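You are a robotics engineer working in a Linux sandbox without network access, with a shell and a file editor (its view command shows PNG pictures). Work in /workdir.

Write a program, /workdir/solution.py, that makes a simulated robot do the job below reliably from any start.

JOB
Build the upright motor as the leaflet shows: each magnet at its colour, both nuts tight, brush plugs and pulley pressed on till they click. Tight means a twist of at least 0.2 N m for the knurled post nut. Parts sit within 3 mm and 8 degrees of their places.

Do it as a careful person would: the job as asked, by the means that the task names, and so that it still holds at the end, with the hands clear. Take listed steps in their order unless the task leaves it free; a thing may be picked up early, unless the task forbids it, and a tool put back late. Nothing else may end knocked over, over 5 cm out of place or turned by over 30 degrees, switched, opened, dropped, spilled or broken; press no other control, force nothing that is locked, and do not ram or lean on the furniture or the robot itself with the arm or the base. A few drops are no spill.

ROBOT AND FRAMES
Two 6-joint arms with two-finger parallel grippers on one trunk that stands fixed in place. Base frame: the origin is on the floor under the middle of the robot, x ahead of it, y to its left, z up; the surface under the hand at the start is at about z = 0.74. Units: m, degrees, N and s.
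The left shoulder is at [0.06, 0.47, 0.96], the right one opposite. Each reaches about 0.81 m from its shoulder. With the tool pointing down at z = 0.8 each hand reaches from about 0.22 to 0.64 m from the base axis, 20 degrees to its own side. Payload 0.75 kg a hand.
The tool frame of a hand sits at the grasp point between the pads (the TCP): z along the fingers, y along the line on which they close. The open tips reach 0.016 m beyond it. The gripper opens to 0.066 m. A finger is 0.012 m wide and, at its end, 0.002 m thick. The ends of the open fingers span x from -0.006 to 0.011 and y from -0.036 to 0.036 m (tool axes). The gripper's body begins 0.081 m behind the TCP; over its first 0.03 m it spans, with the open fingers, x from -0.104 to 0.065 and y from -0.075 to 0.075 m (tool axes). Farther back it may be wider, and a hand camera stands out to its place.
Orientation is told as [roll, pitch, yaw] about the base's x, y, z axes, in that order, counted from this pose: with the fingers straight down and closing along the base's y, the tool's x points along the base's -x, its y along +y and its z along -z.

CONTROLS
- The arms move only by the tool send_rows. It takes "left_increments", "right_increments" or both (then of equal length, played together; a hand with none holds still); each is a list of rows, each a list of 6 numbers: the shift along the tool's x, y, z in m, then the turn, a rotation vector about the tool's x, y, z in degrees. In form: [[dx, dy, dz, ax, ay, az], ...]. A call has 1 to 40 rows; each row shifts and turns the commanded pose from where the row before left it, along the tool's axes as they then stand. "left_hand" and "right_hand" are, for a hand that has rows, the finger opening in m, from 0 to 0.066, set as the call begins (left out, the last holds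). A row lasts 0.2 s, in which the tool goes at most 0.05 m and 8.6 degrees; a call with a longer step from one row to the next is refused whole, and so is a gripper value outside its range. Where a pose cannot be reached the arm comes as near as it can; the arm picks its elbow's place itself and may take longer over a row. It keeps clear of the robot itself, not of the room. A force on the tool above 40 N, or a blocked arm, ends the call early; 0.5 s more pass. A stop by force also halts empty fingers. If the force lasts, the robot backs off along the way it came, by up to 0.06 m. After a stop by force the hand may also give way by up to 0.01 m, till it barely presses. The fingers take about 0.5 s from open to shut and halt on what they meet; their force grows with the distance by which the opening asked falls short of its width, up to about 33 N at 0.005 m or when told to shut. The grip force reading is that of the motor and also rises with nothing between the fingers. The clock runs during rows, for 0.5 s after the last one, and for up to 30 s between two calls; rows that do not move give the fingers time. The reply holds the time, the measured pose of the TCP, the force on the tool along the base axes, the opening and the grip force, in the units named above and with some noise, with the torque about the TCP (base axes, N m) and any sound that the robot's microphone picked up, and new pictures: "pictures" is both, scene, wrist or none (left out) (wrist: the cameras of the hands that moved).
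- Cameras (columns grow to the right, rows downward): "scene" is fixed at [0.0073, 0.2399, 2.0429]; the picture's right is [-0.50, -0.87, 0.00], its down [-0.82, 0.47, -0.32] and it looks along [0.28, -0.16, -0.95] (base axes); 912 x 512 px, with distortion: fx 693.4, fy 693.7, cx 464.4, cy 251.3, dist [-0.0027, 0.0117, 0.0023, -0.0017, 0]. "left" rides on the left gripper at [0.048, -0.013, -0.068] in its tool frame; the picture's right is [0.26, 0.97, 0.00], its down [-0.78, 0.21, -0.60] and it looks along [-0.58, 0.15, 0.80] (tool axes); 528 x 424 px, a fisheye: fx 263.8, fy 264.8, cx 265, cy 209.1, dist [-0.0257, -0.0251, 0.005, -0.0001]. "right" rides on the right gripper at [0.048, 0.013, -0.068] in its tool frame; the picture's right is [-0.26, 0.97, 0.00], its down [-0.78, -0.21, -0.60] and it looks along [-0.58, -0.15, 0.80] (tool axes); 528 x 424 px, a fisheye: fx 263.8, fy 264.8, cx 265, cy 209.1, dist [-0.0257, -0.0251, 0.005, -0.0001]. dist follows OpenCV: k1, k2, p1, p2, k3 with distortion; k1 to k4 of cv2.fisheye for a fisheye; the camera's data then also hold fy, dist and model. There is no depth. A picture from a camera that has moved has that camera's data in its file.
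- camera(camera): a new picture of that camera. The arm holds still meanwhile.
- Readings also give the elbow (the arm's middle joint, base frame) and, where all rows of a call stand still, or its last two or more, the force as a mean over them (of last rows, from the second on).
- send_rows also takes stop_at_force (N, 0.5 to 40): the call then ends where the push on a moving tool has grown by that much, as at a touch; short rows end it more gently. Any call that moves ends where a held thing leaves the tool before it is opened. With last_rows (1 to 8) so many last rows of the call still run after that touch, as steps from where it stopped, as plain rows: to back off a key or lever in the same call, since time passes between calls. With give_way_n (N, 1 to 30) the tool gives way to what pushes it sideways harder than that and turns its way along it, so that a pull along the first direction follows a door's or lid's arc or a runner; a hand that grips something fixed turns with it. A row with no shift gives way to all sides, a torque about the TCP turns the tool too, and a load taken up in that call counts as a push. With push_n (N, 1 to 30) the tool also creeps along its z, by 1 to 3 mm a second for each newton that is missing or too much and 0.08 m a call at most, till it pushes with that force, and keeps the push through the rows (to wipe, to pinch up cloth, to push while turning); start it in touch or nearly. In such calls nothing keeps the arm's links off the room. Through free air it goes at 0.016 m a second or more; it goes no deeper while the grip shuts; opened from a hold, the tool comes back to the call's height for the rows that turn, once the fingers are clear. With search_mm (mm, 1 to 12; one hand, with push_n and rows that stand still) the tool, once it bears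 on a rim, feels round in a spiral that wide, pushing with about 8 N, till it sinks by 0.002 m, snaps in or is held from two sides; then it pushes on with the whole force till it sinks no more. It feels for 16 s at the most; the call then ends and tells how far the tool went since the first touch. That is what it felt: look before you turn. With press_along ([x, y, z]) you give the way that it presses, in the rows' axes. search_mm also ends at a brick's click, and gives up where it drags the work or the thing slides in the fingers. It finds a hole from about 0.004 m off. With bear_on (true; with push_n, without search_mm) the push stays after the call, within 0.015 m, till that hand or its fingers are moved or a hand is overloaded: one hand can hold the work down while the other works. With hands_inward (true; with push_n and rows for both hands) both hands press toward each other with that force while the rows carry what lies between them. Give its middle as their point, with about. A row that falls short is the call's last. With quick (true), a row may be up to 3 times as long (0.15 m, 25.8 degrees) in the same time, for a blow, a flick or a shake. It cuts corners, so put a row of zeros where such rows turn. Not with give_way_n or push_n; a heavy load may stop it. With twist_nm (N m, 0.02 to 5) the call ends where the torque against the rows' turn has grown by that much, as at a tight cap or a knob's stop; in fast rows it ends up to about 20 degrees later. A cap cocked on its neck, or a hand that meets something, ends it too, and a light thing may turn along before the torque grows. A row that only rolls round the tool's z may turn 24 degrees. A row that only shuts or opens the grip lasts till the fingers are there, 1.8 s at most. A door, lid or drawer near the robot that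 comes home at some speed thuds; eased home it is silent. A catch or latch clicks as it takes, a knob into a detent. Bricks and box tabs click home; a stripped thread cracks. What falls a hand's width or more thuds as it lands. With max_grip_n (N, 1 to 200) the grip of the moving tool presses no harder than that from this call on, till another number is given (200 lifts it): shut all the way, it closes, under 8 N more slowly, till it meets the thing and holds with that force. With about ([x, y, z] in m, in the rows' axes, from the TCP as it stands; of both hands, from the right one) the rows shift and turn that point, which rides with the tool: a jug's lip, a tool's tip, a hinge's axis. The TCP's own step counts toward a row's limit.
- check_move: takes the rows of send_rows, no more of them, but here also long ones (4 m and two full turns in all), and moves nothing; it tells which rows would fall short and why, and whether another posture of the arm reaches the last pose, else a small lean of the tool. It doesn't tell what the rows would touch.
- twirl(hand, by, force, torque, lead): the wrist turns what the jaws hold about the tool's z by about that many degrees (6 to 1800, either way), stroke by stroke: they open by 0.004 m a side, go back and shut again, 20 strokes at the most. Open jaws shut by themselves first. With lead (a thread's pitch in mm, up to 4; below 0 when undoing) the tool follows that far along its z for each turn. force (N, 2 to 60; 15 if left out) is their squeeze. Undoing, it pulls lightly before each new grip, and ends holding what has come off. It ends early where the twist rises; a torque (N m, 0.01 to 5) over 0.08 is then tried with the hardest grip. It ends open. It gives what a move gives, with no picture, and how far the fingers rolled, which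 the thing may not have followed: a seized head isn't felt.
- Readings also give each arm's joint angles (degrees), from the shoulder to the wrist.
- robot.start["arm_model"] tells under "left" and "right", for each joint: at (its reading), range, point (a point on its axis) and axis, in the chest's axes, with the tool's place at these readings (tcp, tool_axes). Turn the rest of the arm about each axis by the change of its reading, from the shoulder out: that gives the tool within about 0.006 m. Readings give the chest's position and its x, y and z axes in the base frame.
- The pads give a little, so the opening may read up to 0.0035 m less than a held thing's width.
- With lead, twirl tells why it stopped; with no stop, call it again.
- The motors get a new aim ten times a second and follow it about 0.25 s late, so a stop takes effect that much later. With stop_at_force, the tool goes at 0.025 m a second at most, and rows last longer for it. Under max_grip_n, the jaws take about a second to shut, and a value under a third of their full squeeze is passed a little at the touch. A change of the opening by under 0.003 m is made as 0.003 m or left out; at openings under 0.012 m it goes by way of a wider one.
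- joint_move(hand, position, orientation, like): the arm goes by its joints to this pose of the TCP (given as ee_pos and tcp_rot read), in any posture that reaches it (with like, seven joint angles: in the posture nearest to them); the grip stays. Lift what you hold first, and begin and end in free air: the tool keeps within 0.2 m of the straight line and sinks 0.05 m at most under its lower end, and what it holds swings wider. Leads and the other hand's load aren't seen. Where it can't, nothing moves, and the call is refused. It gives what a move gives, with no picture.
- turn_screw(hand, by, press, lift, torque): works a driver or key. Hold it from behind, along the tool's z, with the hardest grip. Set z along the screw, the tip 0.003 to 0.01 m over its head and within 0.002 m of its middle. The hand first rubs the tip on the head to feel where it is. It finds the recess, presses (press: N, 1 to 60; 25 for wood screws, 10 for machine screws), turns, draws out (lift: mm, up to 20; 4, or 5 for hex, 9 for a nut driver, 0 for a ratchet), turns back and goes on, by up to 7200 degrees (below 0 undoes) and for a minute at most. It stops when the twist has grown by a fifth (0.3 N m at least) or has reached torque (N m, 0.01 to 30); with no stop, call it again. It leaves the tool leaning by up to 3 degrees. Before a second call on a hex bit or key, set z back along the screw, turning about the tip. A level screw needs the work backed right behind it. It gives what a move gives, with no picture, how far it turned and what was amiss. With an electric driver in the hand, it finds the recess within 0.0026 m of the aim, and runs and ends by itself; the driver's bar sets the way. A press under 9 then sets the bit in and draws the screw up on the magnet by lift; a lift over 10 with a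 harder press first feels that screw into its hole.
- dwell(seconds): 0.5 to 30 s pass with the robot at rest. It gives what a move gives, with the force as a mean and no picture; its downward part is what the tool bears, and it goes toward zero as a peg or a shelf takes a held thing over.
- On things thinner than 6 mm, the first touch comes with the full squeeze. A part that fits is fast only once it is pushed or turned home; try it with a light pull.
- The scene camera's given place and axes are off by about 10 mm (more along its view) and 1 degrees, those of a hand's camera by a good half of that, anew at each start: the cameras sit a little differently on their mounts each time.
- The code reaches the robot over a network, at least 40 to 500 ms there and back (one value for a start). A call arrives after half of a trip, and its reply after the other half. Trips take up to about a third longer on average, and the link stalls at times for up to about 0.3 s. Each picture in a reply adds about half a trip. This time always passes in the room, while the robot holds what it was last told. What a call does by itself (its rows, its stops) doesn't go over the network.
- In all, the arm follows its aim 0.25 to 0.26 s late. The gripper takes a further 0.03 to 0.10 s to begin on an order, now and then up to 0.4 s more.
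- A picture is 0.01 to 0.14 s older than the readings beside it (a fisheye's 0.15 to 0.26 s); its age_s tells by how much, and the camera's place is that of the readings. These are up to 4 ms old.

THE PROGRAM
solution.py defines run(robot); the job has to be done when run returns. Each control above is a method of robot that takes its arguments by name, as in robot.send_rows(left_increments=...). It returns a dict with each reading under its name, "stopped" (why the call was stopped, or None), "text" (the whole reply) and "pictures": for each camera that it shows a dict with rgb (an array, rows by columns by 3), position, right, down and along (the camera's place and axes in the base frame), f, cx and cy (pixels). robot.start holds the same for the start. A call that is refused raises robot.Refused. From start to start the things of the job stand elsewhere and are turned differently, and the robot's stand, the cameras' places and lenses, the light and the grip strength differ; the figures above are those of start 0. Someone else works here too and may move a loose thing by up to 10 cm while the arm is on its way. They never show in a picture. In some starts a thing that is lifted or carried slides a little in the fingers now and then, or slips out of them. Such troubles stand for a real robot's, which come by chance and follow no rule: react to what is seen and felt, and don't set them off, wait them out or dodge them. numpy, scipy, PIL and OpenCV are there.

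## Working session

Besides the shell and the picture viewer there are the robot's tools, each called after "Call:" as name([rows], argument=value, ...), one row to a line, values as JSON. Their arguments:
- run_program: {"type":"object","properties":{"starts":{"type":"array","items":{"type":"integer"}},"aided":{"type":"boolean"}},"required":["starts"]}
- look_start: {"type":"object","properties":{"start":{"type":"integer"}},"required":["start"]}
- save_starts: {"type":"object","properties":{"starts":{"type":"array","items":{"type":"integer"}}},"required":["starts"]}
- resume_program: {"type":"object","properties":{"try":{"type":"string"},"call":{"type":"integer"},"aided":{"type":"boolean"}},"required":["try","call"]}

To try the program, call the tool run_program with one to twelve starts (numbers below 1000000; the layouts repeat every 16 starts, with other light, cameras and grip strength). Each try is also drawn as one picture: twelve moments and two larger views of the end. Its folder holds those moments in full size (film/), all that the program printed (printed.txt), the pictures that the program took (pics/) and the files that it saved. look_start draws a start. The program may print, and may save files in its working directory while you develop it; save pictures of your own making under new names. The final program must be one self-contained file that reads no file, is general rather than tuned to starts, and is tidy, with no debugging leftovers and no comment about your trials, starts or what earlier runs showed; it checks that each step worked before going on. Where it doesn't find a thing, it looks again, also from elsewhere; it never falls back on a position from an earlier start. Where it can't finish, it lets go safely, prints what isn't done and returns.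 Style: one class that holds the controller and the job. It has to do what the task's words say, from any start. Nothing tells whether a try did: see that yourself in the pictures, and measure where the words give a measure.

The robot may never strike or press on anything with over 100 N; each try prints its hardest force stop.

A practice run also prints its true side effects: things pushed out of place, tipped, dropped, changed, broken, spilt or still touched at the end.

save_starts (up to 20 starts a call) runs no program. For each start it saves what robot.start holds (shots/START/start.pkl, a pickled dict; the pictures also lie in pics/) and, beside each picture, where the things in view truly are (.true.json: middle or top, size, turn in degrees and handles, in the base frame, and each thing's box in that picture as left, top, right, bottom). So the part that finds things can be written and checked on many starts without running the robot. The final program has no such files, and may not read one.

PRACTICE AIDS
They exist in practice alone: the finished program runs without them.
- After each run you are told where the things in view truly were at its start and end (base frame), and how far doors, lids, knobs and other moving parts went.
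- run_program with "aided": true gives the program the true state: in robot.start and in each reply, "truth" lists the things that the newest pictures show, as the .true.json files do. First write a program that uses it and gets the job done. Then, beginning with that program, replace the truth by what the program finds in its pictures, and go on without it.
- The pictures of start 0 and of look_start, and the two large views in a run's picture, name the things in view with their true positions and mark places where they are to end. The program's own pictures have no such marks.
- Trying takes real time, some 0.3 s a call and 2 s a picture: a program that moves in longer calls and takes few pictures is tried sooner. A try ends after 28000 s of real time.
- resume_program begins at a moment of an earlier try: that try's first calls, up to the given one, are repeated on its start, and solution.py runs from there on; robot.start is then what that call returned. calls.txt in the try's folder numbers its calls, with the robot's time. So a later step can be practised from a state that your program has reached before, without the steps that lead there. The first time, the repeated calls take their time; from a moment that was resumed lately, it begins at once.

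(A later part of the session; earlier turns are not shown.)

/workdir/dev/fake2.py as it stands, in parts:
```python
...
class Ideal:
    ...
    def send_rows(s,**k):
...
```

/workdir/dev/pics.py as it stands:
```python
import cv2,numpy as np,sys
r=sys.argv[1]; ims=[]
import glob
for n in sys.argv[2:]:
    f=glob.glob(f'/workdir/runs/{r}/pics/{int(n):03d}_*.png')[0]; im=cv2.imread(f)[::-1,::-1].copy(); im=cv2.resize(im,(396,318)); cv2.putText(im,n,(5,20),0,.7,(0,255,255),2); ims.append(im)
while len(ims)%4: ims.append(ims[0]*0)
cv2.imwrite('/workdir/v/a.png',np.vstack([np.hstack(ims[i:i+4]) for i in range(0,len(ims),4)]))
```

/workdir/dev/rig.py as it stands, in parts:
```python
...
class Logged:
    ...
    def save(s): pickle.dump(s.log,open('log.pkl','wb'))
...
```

```bash
cd /workdir && cat dev/strokes2.py | head -50; cat dev/dims.py | head -60; cat dev/drops.py; ls runs | awk -F_ '{print $1}' | sort | uniq -c | tail -22 | tr '\n' ' '; df -h /workdir | tail -1
```

```text
"""stored command error before each stroke against the rise in the stroke"""
from dims import *
rows=[]
for p in sys.argv[1].split(','):
  for d in sorted(glob.glob(f'/workdir/runs/{p}*/')):
    run=d.split('/')[-2]; L=pickle.load(open(d+'log.pkl','rb')); last=-99; line=''
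    for n,l in enumerate(L):
        kw=l['kw']
        if 'twist_nm' in kw and 'max_grip_n' in kw:
            h='left' if 'left_increments' in kw else 'right'; f=glob.glob(d+f'cases/{n-1:04d}_gap_under*')
            if not f: continue
            b=blank(); restore(b,b.robot,f[0])
            if n-last>20: print(line); line=f'{run} {n} {h[0]} reach {length(b.foot[:2,3]-b.arms[h].shoulder[:2]):.0f}:'
            first=n-last>20; last=n; P=[]; Q=[]
            for k in (n-1,n): b.reply=L[k]['r']; P.append(apply(b.reading(h),[0,0,16])); Q.append(b.aims(h)-b.angles(h))
            e=apply(b.arms[h].command,[0,0,16])-P[0]; dv=P[1]-P[0]; line+=f' e{e[2]:.0f}{dv[2]:+.0f}'
            rows.append((e[2],dv[2],*Q[0][:5],*(Q[0]-Q[1])[:5],first))
    print(line)
rows=np.array(rows); np.save('/tmp/rows.npy',rows)
for r in rows[np.argsort(-rows[:,1])[:14]]: print(r.round(2))
print('median',np.median(rows,0).round(2)); print('sd',rows.std(0).round(2))
"""offline: rebuild views from a run's log, fit model dimensions"""
from rig import *
from motor import *
import sys, motor
class Fake:
    def __init__(s,start): s.start=start
def blank(start=None):
    old=MotorBuilder.camera_mount; MotorBuilder.camera_mount=lambda s,h:shift(48,-13*HANDS[h],-68)
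    b=MotorBuilder(Fake(start or pickle.load(open('/workdir/shots/0/start.pkl','rb')))); MotorBuilder.camera_mount=old; return b
def rundir(run): return sorted(glob.glob(f'/workdir/runs/{run}*'),key=len)[0]
def builder(run,n):
    """state at the last checkpoint at or before call n"""
    b=blank(); f=rundir(run)+'/ck_cal.pkl' if n=='cal' else [f for f in sorted(glob.glob(rundir(run)+'/ck_0*.pkl')+glob.glob(rundir(run)+'/ck_1*.pkl')) if int(f[-8:-4])<=n][-1]
    restore(b,b.robot,f); return b
def log_of(run): return pickle.load(open(rundir(run)+'/log.pkl','rb'))
def view_at(b,L,n,base=0):
    r=L[n-base]['r']; b.reply=r; hand=[h for h in r['pictures'] if h!='scene'][0]
    v=make_view(r['pictures'][hand]); v.hand,v.angles,v.jaws,v.n=hand,b.angles(hand),fingers(b.opening(hand)),n
    return b.situate(v)
def talk(b): b.debug=lambda tag,view,body,found,info=None: print(tag,f"sup {found.support:.2f} n {found.seen:.0f}" if found else '',*([x if isinstance(x,(str,list,bool)) else np.round(x,2) for x in info] if isinstance(info,tuple) else [info]))
def dimfit(model,g,free,items,reaches=(5,4,3,2,2),sig=2.,pose_sd=(10,10,10,5,5,.01)):
    """items: [view, pose, others, group]; poses in a group move together (in the body frame)"""
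    g0=dict(g); groups=sorted({it[3] for it in items}); nf=len(free)
    for reach in reaches:
        A=[];D=[];W=[]
        for v,M,others,grp in items:
            eye=apply(invert(M),v.camera[:3,3]); body=model(g); E=outline(body,eye)
            ok=~hidden(body,E[:,:3],eye)&in_sight(v,apply(M,E[:,:3]),others); i=np.flatnonzero(ok)
            P=apply(M,E[i,:3]); uv=project(v,P); al=(project(v,P+.05*E[i,3:6]@M[:3,:3].T)-uv)/.05; sc=length(al)+1e-9; n=al[:,::-1]*[1,-1]/sc[:,None]
            d,st=nearest_edges(v,uv,n,reach); J=np.zeros((len(i),nf+6*len(groups)))
            for a,key in enumerate(free):
                for e in (.002,-.002):
                    E2=outline(model({**g,key:g[key]+e}),eye)
                    if len(E2)==len(E): J[:,a]=((project(v,apply(M,E2[i,:3]))-uv)*n).sum(1)/e; break
            k=nf+6*groups.index(grp)
            J[:,k:k+6]=np.stack([((project(v,apply(M@from_six(e),E[i,:3]))-uv)*n).sum(1)/1e-3 for e in np.eye(6)*1e-3],1)
            A.append(J);D.append(d);W.append(np.minimum(st,20)/20*E[i,6]*np.minimum(1,sc/1.5))
        A=np.vstack(A);d=np.concatenate(D);w0=np.concatenate(W);x=np.zeros(A.shape[1])
        pr=np.r_[np.full(nf,1/sig**2),np.tile(1/np.square(pose_sd),len(groups))]; b0=np.r_[[g0[k]-g[k] for k in free],np.zeros(6*len(groups))]
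        for c in (reach,reach/2,reach/3,reach/4):
            w=w0/(1+((d-A@x)/c)**2); H=A.T@(A*w[:,None])+np.diag(pr); x=np.linalg.solve(H,A.T@(w*d)+pr*b0)
        for a,key in enumerate(free): g[key]+=x[a]
        for it in items: k=nf+6*groups.index(it[3]); it[1]=it[1]@from_six(x[k:k+6])
    sd=np.sqrt(np.diag(np.linalg.inv(H)))[:nf]*.5
    print('med res',np.median(np.abs(d-A@x)[w0>0]).round(3),{k:f'{g[k]:.2f}±{s:.2f}' for k,s in zip(free,sd)})
def sheet(ims,cols=4,out='/workdir/v/a.png'):
    ims=list(ims); cols=min(cols,len(ims))
    while len(ims)%cols: ims.append(ims[0]*0)
    cv2.imwrite(out,np.vstack([np.hstack(ims[i:i+cols]) for i in range(0,len(ims),cols)]))
def crop(view,centre,half,out=500,gamma=.75):
    c=project(view,np.array(centre,float)); s=out/2/half
    im=cv2.warpAffine(view.lens['rgb'][:,:,::-1],np.array([[-s,0,out/2+s*c[0]],[0,-s,out/2+s*c[1]]]),(out,out),flags=cv2.INTER_CUBIC)
    return (255*(im/255.)**gamma).astype(np.uint8)
import sys, traceback
sys.path.insert(0, '/workdir/dev')
from rig import Logged, instrument, np
import motor as m

NAMES = ['ring', 'red magnet', 'blue magnet', 'left nut', 'right nut']
TIP = {'left nut': 'down', 'right nut': 'side', 'red magnet': 'side'}


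def upset(b, part):
    """lays a part down another way up by the program's own handling, then forgets where it is"""
    how = TIP[part.name]
    for rest in {'down': [part.kind.rests[1], m.upside_down(13)], 'side': [part.kind.rests[1]], 'side2': [part.kind.rests[1]]}[how]:
        carries = list(m.carries_for(part.kind, True)); places = b.free_places(part, rest); cloud = b.cloud(part)
        starts = m.equivalents(part.kind, [part.pose], range(-32, 33, 8))[0]; ends = m.equivalents(part.kind, places).reshape(-1, 4, 4); best = (np.inf,)
        for c in carries:
            if not c.exact: continue
            s = b.strain(c.hand, starts @ c.grip); e = b.strain(c.hand, ends @ c.grip)
            if s.min() + e.min() < best[0]:
                (cs, i), (ce, j) = b.easiest(c.hand, starts @ c.grip, part, c.width + 8), b.easiest(c.hand, ends @ c.grip, part, c.width + 8)
                if cs + ce < best[0]: best = (cs + ce, c, starts[i], ends[j])
        if best[0] == np.inf: raise RuntimeError('no way to upset it')
        plan = best[1]; plan.start, plan.end = best[2:]
        b.debug('UPSET', None, None, None, (part.name, best[0]))
        b.pick(part, plan); b.set_down(plan.hand, plan.end); part.failures.clear()
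    part.last_seen, part.pose = part.pose, None


def run(robot):
    R = Logged(robot)
    try:
        b = m.MotorBuilder(R); instrument(b, R); b.screw_down = lambda nut: None
        for name in NAMES:
            part = b.parts[name]
            if name in TIP:
                try: b.find(part); upset(b, part)
                except RuntimeError as e: print('upset failed', name, e); b.debug('MISHAP', None, None, None, e)
            if not b.install(part): print(name, 'FAILED'); part.fitted = False
            else: b.debug('DONE', None, None, None, name)
            if 'nut' in name: part.done = False; part.pose = m.shift(z=5.5) @ part.pose if part.fitted else part.pose
        print('time', R.log[-1]['r']['time_s'], 'calls', len(R.log))
    except Exception:
        traceback.print_exc(file=sys.stdout)
    finally:
        R.save()
      6 034       6 035       6 036       6 037       6 038       4 039       6 040       5 041       6 042       6 043       6 044       8 045       8 046       1 047       8 048       8 049       8 050       6 051       8 052       8 053       3 054      10 055 /dev/vda        252G   21G   61G  26% /
```

```bash
cd /workdir && cat > dev/stroke315.py <<'EOF'
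import sys, time
sys.path.insert(0, '/workdir/dev')
from rig import Logged, np


def show(tag, r):
    print(tag, 't', r['time_s'], 'pos', np.round(np.array(r['left_ee_pos']) * 1e3, 1), 'rot', r['left_tcp_rot'], 'w', r['left_gripper_width'], 'F', r['left_wrist_force'], r.get('left_finger_force'), r.get('heard'), r.get('stopped'))
    for t in r.get('truth', []):
        if 'nut' in t['name'] or 'bridge' in t['name']: print('    ', {k: v for k, v in t.items() if k not in ('box', 'boxes', 'handles')})


def run(robot):
    R = Logged(robot)
    show('start', robot.start)
    show('look', R.send_rows(left_increments=[[0] * 6], pictures='wrist'))
    show('shut', R.send_rows(left_increments=[[0] * 6] * 7, left_hand=0, max_grip_n=9, pictures='wrist'))
    for i in range(7):
        show('roll', R.send_rows(left_increments=[[0, 0, 0, 0, 0, 13.33]] * 3, twist_nm=0.06, pictures='wrist'))
    show('open', R.send_rows(left_increments=[[0] * 6] * 2, left_hand=0.04, pictures='wrist'))
    R.save()
EOF
cp dev/stroke315.py solution.py; grep -n "NUT_OPENING =\|NUT_OPENING," src/*.py | head -3; sed -n 1,112p src/e_control.py
```

```text
src/e_control.py:11:NUT_OPENING = 36.0
# ------------------------------------------------------------------ the controller and the job

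WIDE_OPEN = 66.0
TABLE_HEIGHT, DECK_FRONT, DECK_TOP = 740.0, 173.0, 866.0
JOINT_OFFSET_SPREAD = np.array([2.0, 1, 1, 3, 2, 3])
JOINT_STIFFNESS = np.array([43, 265, 227, 78, 37, 10.4])  # N m a radian
JOINT_READINESS = np.array([0.12, 0.08, 1, 1, 1, 1])  # waist and shoulder hardly follow small steps
SHOULDER_SLACK = 1.3  # degrees by which its aim turns back before it follows
SET_DOWN_COST = 5.0
LIKELY, CERTAIN = 0.48, 0.66  # merits of a sighted part
NUT_OPENING = 36.0
TIGHT_TWIST, AMPLE_TWIST = 0.2, 0.31  # N m


def poor_sight(tools, kind):
    """The cost of watching a held part from too low to tell distances, or from so high that it hides its mouth."""
    angle = np.degrees(np.arccos(-tools[..., 2, :3] @ SIGHT))
    return (np.maximum(angle - 45, 0) / 13) ** 3 + (np.maximum(kind.blind - angle, 0) / 6) ** 2


def cheapest_chain(start, table, seat, must_stop):
    """Stances (station, carry, place) from the start to the seat, with up to two stops on the table between."""
    relay = table.costs.min(2)
    remaining, onward = [seat.costs.min((1, 2))], []
    for _ in range(2):
        onward.append(relay + remaining[-1][:, None])
        remaining.append((relay + onward[-1].min(0)).min(1) + SET_DOWN_COST)
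    totals = start.costs.min((1, 2)) + np.array(remaining)
    if must_stop:
        totals[0] = np.inf
    if totals.min() == np.inf:
        return None
    stops, carry = np.unravel_index(totals.argmin(), totals.shape)
    chain = [(start, carry, 0)]
    for costs in onward[:stops][::-1]:
        place = (relay[carry] + costs.min(0)).argmin()
        chain += [(table, carry, place), (table, costs[:, place].argmin(), place)]
        carry = chain[-1][1]
    return chain + [(seat, carry, 0)]


class MotorBuilder:
    """Drives both arms and puts the motor together. A step that goes wrong raises a RuntimeError."""

    def __init__(self, robot):
        self.robot, self.reply = robot, robot.start
        self.table, self.foot, self.area = TABLE_HEIGHT, None, None
        self.oriented, self.surveys, self.sightings = False, 0, {}
        self.clicked = False
        self.parts = {name: Record(name=name, kind=kind, seat=seat, mouths=mouths, pose=None, last_seen=None, fitted=False,
                                   done=False, failures=[])
                      for name, kind, seat, mouths in (*STEPS, ('parts block', BLOCK, None, None))}
        self.arms = {}
        chest = shift(*np.multiply(robot.start['chest position'], 1000))
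        for hand in HANDS:
            shoulder = apply(chest, np.multiply(robot.start['arm_model'][hand]['point'][1], 1000))
            self.arms[hand] = Record(shoulder=shoulder, offsets=np.zeros(6), command=self.reading(hand),
                                     mount=self.camera_mount(hand), held=None, parked=False)

    # ---------------------------------------------------------- readings

    def reading(self, hand):
        pose = shift(*np.multiply(self.reply[hand + '_ee_pos'], 1000))
        pose[:3, :3] = Rotation.from_euler('xyz', self.reply[hand + '_tcp_rot'], degrees=True).as_matrix()
        return pose @ POINTING_DOWN

    def angles(self, hand):
        """The joint angles as the motors read them."""
        return joints(self.arms[hand].shoulder, self.reading(hand))

    def aims(self, hand):
        """The joint angles as they are commanded."""
        return joints(self.arms[hand].shoulder, self.arms[hand].command)

    def tool(self, hand):
        """Where the tool truly is."""
        arm = self.arms[hand]
        return forward(arm.shoulder, self.angles(hand) + arm.offsets)

    def carried(self, hand):
        """The true pose of what the hand holds."""
        return self.tool(hand) @ invert(self.arms[hand].held.grip)

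    def opening(self, hand):
        return 1000 * self.reply[hand + '_gripper_width']

    def wrist_torque(self, hand):
        """The torque with which the wrist turns clockwise, its own friction included."""
        return -np.dot(self.reply[hand + '_torque'], self.reading(hand)[:3, 2])

    def camera_mount(self, hand):
        """The camera's true pose on the tool."""
        picture = self.reply['pictures'][hand]
        camera = shift(*np.multiply(picture['position'], 1000))
        camera[:3, :3] = Rotation.from_matrix(np.transpose([picture[k] for k in ('right', 'down', 'along')])).as_matrix()
        return locate_camera(picture, invert(self.reading(hand)) @ camera, self.opening(hand))

    def look(self, hand):
        self.send(hand, [], pictures='wrist')
        view = make_view(self.reply['pictures'][hand])
        view.hand, view.angles, view.jaws = hand, self.angles(hand), fingers(self.opening(hand))
        return self.situate(view)

    def situate(self, view):
        """Sets where a picture was taken from, by what is now known of the arm."""
        arm = self.arms[view.hand]
        tool = forward(arm.shoulder, view.angles + arm.offsets)
        view.camera, view.obstacles = tool @ arm.mount, [(view.jaws, tool)]
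        return view

    # ---------------------------------------------------------- motion
```

Call:
resume_program(try="055_start315", call=346, aided=true)

```text
start 315: the program ran to its end; ended at 900 s after 10 calls; force stops 0; side effects: none; picture: runs/056_start315/film.png
truly, at the start (base frame, m): steel yoke ring middle [0.603, 0.085, 0.756], turned 129.0 degrees; red magnet middle [0.378, 0.295, 0.759], turned -155.0 degrees; blue magnet middle [0.307, 0.132, 0.759], turned 86.0 degrees; copper armature middle [0.345, -0.036, 0.789], turned 137.0 degrees; white thrust collar middle [0.321, 0.205, 0.744], turned 12.0 degrees; brown bearing bridge middle [0.417, 0.231, 0.744], turned -164.0 degrees; knurled post nut middle [0.364, 0.12, 0.746], turned 50.0 degrees; knurled post nut middle [0.31, -0.127, 0.746], turned 152.0 degrees; black brush plug middle [0.488, -0.074, 0.746], turned -166.0 degrees; black brush plug middle [0.438, -0.15, 0.746], turned 13.0 degrees; yellow drive pulley middle [0.365, -0.041, 0.746], turned 64.0 degrees; motor foot middle [0.45, 0.06, 0.786], turned -90.0 degrees; drilled parts block middle [0.585, -0.04, 0.751], turned -90.0 degrees; blue mailer right inner wall middle [0.427, 0.386, 0.741], turned to 0.0 degrees (shut 90.0, open 0.0); blue mailer right wall top middle [0.427, 0.42, 0.741], turned to 0.0 degrees (shut 90.0, open 0.0); blue mailer right front ear middle [0.335, 0.463, 0.741], turned to -0.0 degrees (shut 90.0, open 0.0)
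truly, at the end (base frame, m): steel yoke ring middle [0.446, 0.061, 0.77], turned 83.0 degrees; red magnet middle [0.445, 0.08, 0.776], turned 90.0 degrees; blue magnet middle [0.446, 0.042, 0.776], turned -90.0 degrees; copper armature middle [0.446, 0.06, 0.804], turned 106.0 degrees; brown bearing bridge middle [0.446, 0.06, 0.819], turned 88.0 degrees; knurled post nut middle [0.447, 0.106, 0.829], turned 57.0 degrees; knurled post nut middle [0.444, 0.014, 0.835], turned -112.0 degrees; black brush plug middle [0.488, -0.074, 0.746], turned -166.0 degrees; black brush plug middle [0.438, -0.15, 0.746], turned 13.0 degrees; yellow drive pulley middle [0.365, -0.041, 0.746], turned 64.0 degrees; motor foot middle [0.446, 0.06, 0.786], turned -92.0 degrees; drilled parts block middle [0.585, -0.04, 0.751], turned -90.0 degrees; leaflet middle [0.778, 0.093, 0.873], turned -92.0 degrees; blue mailer right inner wall middle [0.427, 0.386, 0.741], turned to 0.0 degrees (shut 90.0, open 0.0); yellow panel plug middle [0.59, -0.502, 0.746], turned -90.0 degrees
truly, parts that move: blue mailer right inner wall turns from 90 (shut) to 0 (open) degrees: 0 at the start, 0 to 0 on the way, 0 at the end; blue mailer right wall top turns from 90 (shut) to 0 (open) degrees: 0 at the start, 0 to 0 on the way, 0 at the end; blue mailer right front ear turns from 90 (shut) to 0 (open) degrees: -0 at the start, -0 to -0 on the way, -0 at the end; blue mailer right outer wall turns from 90 (shut) to 0 (open) degrees: 0 at the start, 0 to 0 on the way, 0 at the end; blue mailer front wall turns from 90 (shut) to 0 (open) degrees: 0 at the start, 0 to 0 on the way, 0 at the end; blue mailer right back ear turns from 90 (shut) to 0 (open) degrees: 0 at the start, 0 to 0 on the way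, 0 at the end; blue mailer right lid wing turns from 90 (shut) to 0 (open) degrees: 0 at the start, 0 to 0 on the way, 0 at the end
.106, 0.829], 'size': [0.025, 0.025, 0.013], 'yaw': 57.0, 'tilt': 0, 'foot_top_z': [0.823, 0.836]}
     {'name': 'knurled post nut', 'centre': [0.444, 0.014, 0.835], 'size': [0.025, 0.025, 0.013], 'yaw': 8.0, 'tilt': 0, 'foot_top_z': [0.829, 0.842]}
roll t 896.4 pos [442.1   8.6 844. ] rot [3.9, -3.0, -109.1] w 0.0239 F [-6.3, 4.9, -0.9] 7.8 None None
     {'name': 'brown bearing bridge', 'centre': [0.446, 0.06, 0.819], 'size': [0.116, 0.028, 0.008], 'yaw': 88.0, 'tilt': 0, 'foot_top_z': [0.815, 0.823]}
     {'name': 'knurled post nut', 'centre': [0.447, 0.106, 0.829], 'size': [0.025, 0.025, 0.013], 'yaw': 57.0, 'tilt': 0, 'foot_top_z': [0.823, 0.836]}
     {'name': 'knurled post nut', 'centre': [0.444, 0.015, 0.835], 'size': [0.025, 0.025, 0.013], 'yaw': -32.0, 'tilt': 0, 'foot_top_z': [0.828, 0.841]}
roll t 897.7 pos [441.1   9.4 844. ] rot [4.6, 0.2, -149.0] w 0.0239 F [-1.0, -1.2, 0.9] 8.0 None None
     {'name': 'brown bearing bridge', 'centre': [0.446, 0.06, 0.819], 'size': [0.116, 0.028, 0.008], 'yaw': 88.0, 'tilt': 0, 'foot_top_z': [0.815, 0.823]}
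     {'name': 'knurled post nut', 'centre': [0.447, 0.106, 0.829], 'size': [0.025, 0.025, 0.013], 'yaw': 57.0, 'tilt': 0, 'foot_top_z': [0.823, 0.836]}
     {'name': 'knurled post nut', 'centre': [0.444, 0.015, 0.835], 'size': [0.025, 0.025, 0.013], 'yaw': -72.0, 'tilt': 0, 'foot_top_z': [0.828, 0.841]}
roll t 899.0 pos [441.1  10.7 843.7] rot [3.1, 2.9, 171.2] w 0.0239 F [-4.0, 2.3, 1.1] 8.1 None None
     {'name': 'brown bearing bridge', 'centre': [0.446, 0.06, 0.819], 'size': [0.116, 0.028, 0.008], 'yaw': 88.0, 'tilt': 0, 'foot_top_z': [0.815, 0.823]}
     {'name': 'knurled post nut', 'centre': [0.447, 0.106, 0.829], 'size': [0.025, 0.025, 0.013], 'yaw': 57.0, 'tilt': 0, 'foot_top_z': [0.823, 0.836]}
     {'name': 'knurled post nut', 'centre': [0.444, 0.014, 0.835], 'size': [0.025, 0.025, 0.013], 'yaw': -112.0, 'tilt': 0, 'foot_top_z': [0.828, 0.841]}
open t 900.2 pos [446.5  12.8 844.3] rot [3.1, 3.6, 171.1] w 0.04 F [-2.9, 2.8, -1.3] 0.1 None None
     {'name': 'brown bearing bridge', 'centre': [0.446, 0.06, 0.819], 'size': [0.116, 0.028, 0.008], 'yaw': 88.0, 'tilt': 0, 'foot_top_z': [0.815, 0.823]}
     {'name': 'knurled post nut', 'centre': [0.447, 0.106, 0.829], 'size': [0.025, 0.025, 0.013], 'yaw': 57.0, 'tilt': 0, 'foot_top_z': [0.823, 0.836]}
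     {'name': 'knurled post nut', 'centre': [0.444, 0.014, 0.835], 'size': [0.025, 0.025, 0.013], 'yaw': -112.0, 'tilt': 0, 'foot_top_z': [0.828, 0.841]}
```

```bash
cd /workdir && grep -v "bridge\|0.106" runs/056_start315/printed.txt | sed "s/'size.*'yaw/yaw/" | cut -c1-170; python3 dev/pics.py 056_start315 $(ls runs/056_start315/pics | grep png | cut -c1-3 | sort -u | tail -11 | sed 's/^0*\([0-9]\)/\1/'); ls runs/056_start315/pics
```

```text
start t 885.7 pos [448.7  11.7 846.8] rot [-3.6, 4.2, 90.3] w 0.0357 F [3.4, -5.1, 0.5] 0.0 None None
     {'name': 'knurled post nut', 'centre': [0.448, 0.107, 0.829], yaw': 60.0, 'tilt': 0, 'foot_top_z': [0.823, 0.836]}
     {'name': 'knurled post nut', 'centre': [0.45, 0.015, 0.835], yaw': 169.0, 'tilt': 0, 'foot_top_z': [0.829, 0.842]}
look t 886.5 pos [448.7  11.8 846.7] rot [-3.5, 4.2, 90.3] w 0.0357 F [2.8, -4.3, 1.1] 0.0 None None
     {'name': 'knurled post nut', 'centre': [0.448, 0.107, 0.829], yaw': 60.0, 'tilt': 0, 'foot_top_z': [0.823, 0.836]}
     {'name': 'knurled post nut', 'centre': [0.45, 0.015, 0.835], yaw': 169.0, 'tilt': 0, 'foot_top_z': [0.829, 0.842]}
shut t 889.4 pos [447.7  13.6 844.4] rot [-3.2, 3.8, 90.5] w 0.0239 F [-6.1, 6.5, -0.4] 7.8 None None
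     {'name': 'knurled post nut', 'centre': [0.448, 0.107, 0.829], yaw': 60.0, 'tilt': 0, 'foot_top_z': [0.823, 0.836]}
     {'name': 'knurled post nut', 'centre': [0.449, 0.015, 0.836], yaw': 169.0, 'tilt': 0, 'foot_top_z': [0.83, 0.843]}
roll t 891.1 pos [447.8  12.7 843.4] rot [-5.0, 1.3, 51.4] w 0.0239 F [-3.7, 2.9, 0.6] 8.2 None None
     {'name': 'knurled post nut', 'centre': [0.448, 0.107, 0.829], yaw': 59.0, 'tilt': 0, 'foot_top_z': [0.823, 0.836]}
     {'name': 'knurled post nut', 'centre': [0.448, 0.015, 0.835], yaw': 130.0, 'tilt': 0, 'foot_top_z': [0.829, 0.842]}
roll t 892.4 pos [447.5  11.  843.4] rot [-4.9, -2.4, 11.3] w 0.0239 F [2.9, -5.1, 0.7] 7.7 None None
     {'name': 'knurled post nut', 'centre': [0.446, 0.014, 0.835], yaw': 89.0, 'tilt': 0, 'foot_top_z': [0.829, 0.842]}
roll t 893.9 pos [445.1   9.8 844. ] rot [-2.2, -4.7, -28.8] w 0.0239 F [-7.8, 7.3, 0.4] 7.8 None None
     {'name': 'knurled post nut', 'centre': [0.447, 0.107, 0.829], yaw': 57.0, 'tilt': 0, 'foot_top_z': [0.823, 0.836]}
     {'name': 'knurled post nut', 'centre': [0.444, 0.015, 0.835], yaw': 48.0, 'tilt': 0, 'foot_top_z': [0.829, 0.842]}
roll t 895.2 pos [443.8   8.4 844.2] rot [1.2, -5.1, -68.9] w 0.0239 F [6.2, -11.8, 3.2] 8.2 None None
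     {'name': 'knurled post nut', 'centre': [0.444, 0.014, 0.835], yaw': 8.0, 'tilt': 0, 'foot_top_z': [0.829, 0.842]}
roll t 896.4 pos [442.1   8.6 844. ] rot [3.9, -3.0, -109.1] w 0.0239 F [-6.3, 4.9, -0.9] 7.8 None None
     {'name': 'knurled post nut', 'centre': [0.444, 0.015, 0.835], yaw': -32.0, 'tilt': 0, 'foot_top_z': [0.828, 0.841]}
roll t 897.7 pos [441.1   9.4 844. ] rot [4.6, 0.2, -149.0] w 0.0239 F [-1.0, -1.2, 0.9] 8.0 None None
     {'name': 'knurled post nut', 'centre': [0.444, 0.015, 0.835], yaw': -72.0, 'tilt': 0, 'foot_top_z': [0.828, 0.841]}
roll t 899.0 pos [441.1  10.7 843.7] rot [3.1, 2.9, 171.2] w 0.0239 F [-4.0, 2.3, 1.1] 8.1 None None
     {'name': 'knurled post nut', 'centre': [0.444, 0.014, 0.835], yaw': -112.0, 'tilt': 0, 'foot_top_z': [0.828, 0.841]}
open t 900.2 pos [446.5  12.8 844.3] rot [3.1, 3.6, 171.1] w 0.04 F [-2.9, 2.8, -1.3] 0.1 None None
     {'name': 'knurled post nut', 'centre': [0.444, 0.014, 0.835], yaw': -112.0, 'tilt': 0, 'foot_top_z': [0.828, 0.841]}
394_left.json
394_left.png
395_left.json
395_left.png
396_left.json
396_left.png
397_left.json
397_left.png
398_left.json
398_left.png
399_left.json
399_left.png
400_left.json
400_left.png
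401_left.json
401_left.png
402_left.json
402_left.png
403_left.json
403_left.png
404_left.json
404_left.png
```

View /workdir/v/a.png

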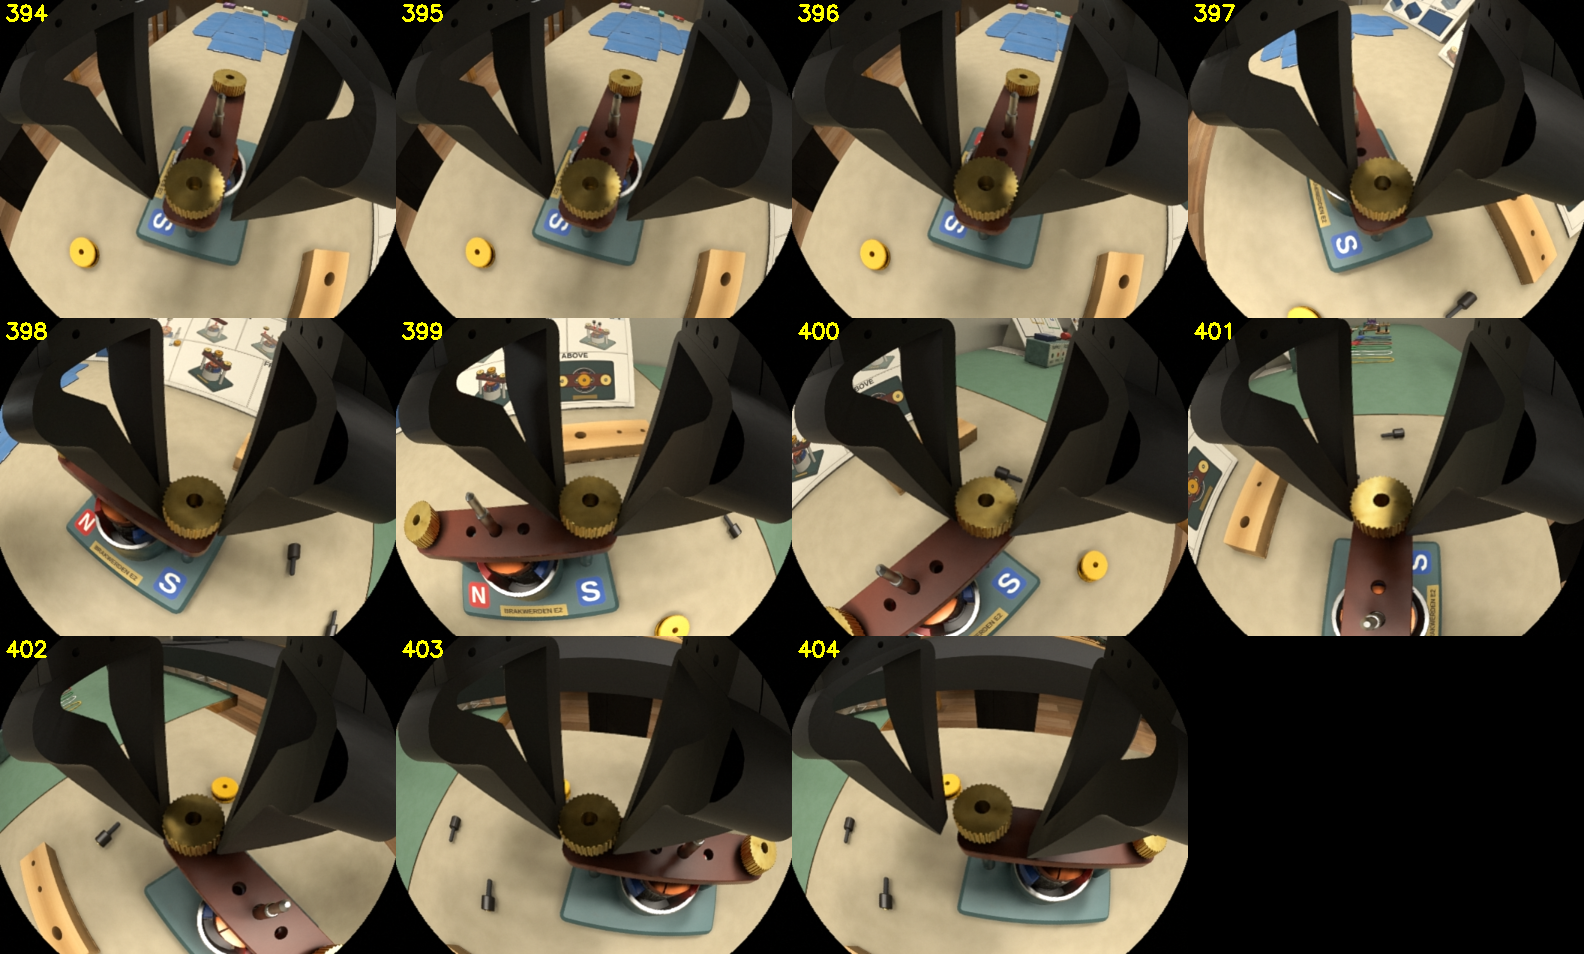

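```bash
cd /workdir && cat > dev/peek.py <<'EOF'
import sys, time
sys.path.insert(0, '/workdir/dev')
from rig import Logged, np


def show(tag, r):
    print(tag, 't', r['time_s'], 'pos', np.round(np.array(r['left_ee_pos']) * 1e3, 1), 'rot', r['left_tcp_rot'], 'w', r['left_gripper_width'], 'F', r['left_wrist_force'], r.get('left_finger_force'), r.get('heard'), r.get('stopped'))
    for t in r.get('truth', []):
        if 'nut' in t['name'] and t['centre'][1] < 0.05: print('    ', t['centre'], t['yaw'], t['tilt'])


def run(robot):
    show('start', robot.start)
    show('look', robot.send_rows(left_increments=[[0] * 6], pictures='wrist'))
    show('open', robot.send_rows(left_increments=[[0] * 6] * 2, left_hand=0.036, pictures='wrist'))
    show('look', robot.send_rows(left_increments=[[0] * 6], pictures='wrist'))
EOF
cp dev/peek.py solution.py
```

```text
(no output)
```

Call:
resume_program(try="055_start315", call=347, aided=true)

```text
start 315: the program ran to its end; ended at 899 s after 3 calls; force stops 0; side effects: none; picture: runs/057_start315/film.png
truly, at the start (base frame, m): steel yoke ring middle [0.603, 0.085, 0.756], turned 129.0 degrees; red magnet middle [0.378, 0.295, 0.759], turned -155.0 degrees; blue magnet middle [0.307, 0.132, 0.759], turned 86.0 degrees; copper armature middle [0.345, -0.036, 0.789], turned 137.0 degrees; white thrust collar middle [0.321, 0.205, 0.744], turned 12.0 degrees; brown bearing bridge middle [0.417, 0.231, 0.744], turned -164.0 degrees; knurled post nut middle [0.364, 0.12, 0.746], turned 50.0 degrees; knurled post nut middle [0.31, -0.127, 0.746], turned 152.0 degrees; black brush plug middle [0.488, -0.074, 0.746], turned -166.0 degrees; black brush plug middle [0.438, -0.15, 0.746], turned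 13.0 degrees; yellow drive pulley middle [0.365, -0.041, 0.746], turned 64.0 degrees; motor foot middle [0.45, 0.06, 0.786], turned -90.0 degrees; drilled parts block middle [0.585, -0.04, 0.751], turned -90.0 degrees; blue mailer right inner wall middle [0.427, 0.386, 0.741], turned to 0.0 degrees (shut 90.0, open 0.0); blue mailer right wall top middle [0.427, 0.42, 0.741], turned to 0.0 degrees (shut 90.0, open 0.0); blue mailer right front ear middle [0.335, 0.463, 0.741], turned to -0.0 degrees (shut 90.0, open 0.0)
truly, at the end (base frame, m): steel yoke ring middle [0.448, 0.061, 0.77], turned 86.0 degrees; red magnet middle [0.446, 0.08, 0.776], turned 92.0 degrees; blue magnet middle [0.448, 0.042, 0.776], turned -87.0 degrees; copper armature middle [0.448, 0.06, 0.804], turned 107.0 degrees; brown bearing bridge middle [0.448, 0.06, 0.819], turned 91.0 degrees; knurled post nut middle [0.447, 0.106, 0.829], turned 60.0 degrees; knurled post nut middle [0.455, 0.019, 0.834], turned -101.0 degrees; black brush plug middle [0.488, -0.074, 0.746], turned -166.0 degrees; black brush plug middle [0.438, -0.15, 0.746], turned 13.0 degrees; yellow drive pulley middle [0.365, -0.041, 0.746], turned 64.0 degrees; motor foot middle [0.448, 0.06, 0.786], turned -89.0 degrees; drilled parts block middle [0.585, -0.04, 0.751], turned -90.0 degrees; leaflet middle [0.778, 0.093, 0.873], turned -92.0 degrees; blue mailer right inner wall middle [0.427, 0.386, 0.741], turned to 0.0 degrees (shut 90.0, open 0.0); yellow panel plug middle [0.59, -0.502, 0.746], turned -90.0 degrees
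truly, parts that move: blue mailer right inner wall turns from 90 (shut) to 0 (open) degrees: 0 at the start, 0 to 0 on the way, 0 at the end; blue mailer right wall top turns from 90 (shut) to 0 (open) degrees: 0 at the start, 0 to 0 on the way, 0 at the end; blue mailer right front ear turns from 90 (shut) to 0 (open) degrees: -0 at the start, -0 to -0 on the way, -0 at the end
start t 896.2 pos [449.   13.  845.9] rot [3.6, 4.0, 171.5] w 0.0239 F [3.2, -4.9, -0.2] 8.3 None None
     [0.453, 0.017, 0.838] -112.0 3
look t 897.0 pos [448.9  13.1 845.9] rot [3.6, 4.0, 171.4] w 0.0239 F [3.1, -4.7, 2.0] 7.8 None None
     [0.453, 0.017, 0.838] -112.0 3
open t 898.1 pos [448.7  13.3 845.4] rot [3.5, 3.9, 171.4] w 0.0357 F [-2.1, 1.9, 0.2] 0.1 None None
     [0.455, 0.019, 0.834] -101.0 47
look t 899.0 pos [448.7  13.3 845.4] rot [3.5, 3.9, 171.4] w 0.0357 F [-2.4, 1.4, 0.4] 0.1 None None
     [0.455, 0.019, 0.834] -101.0 47
```

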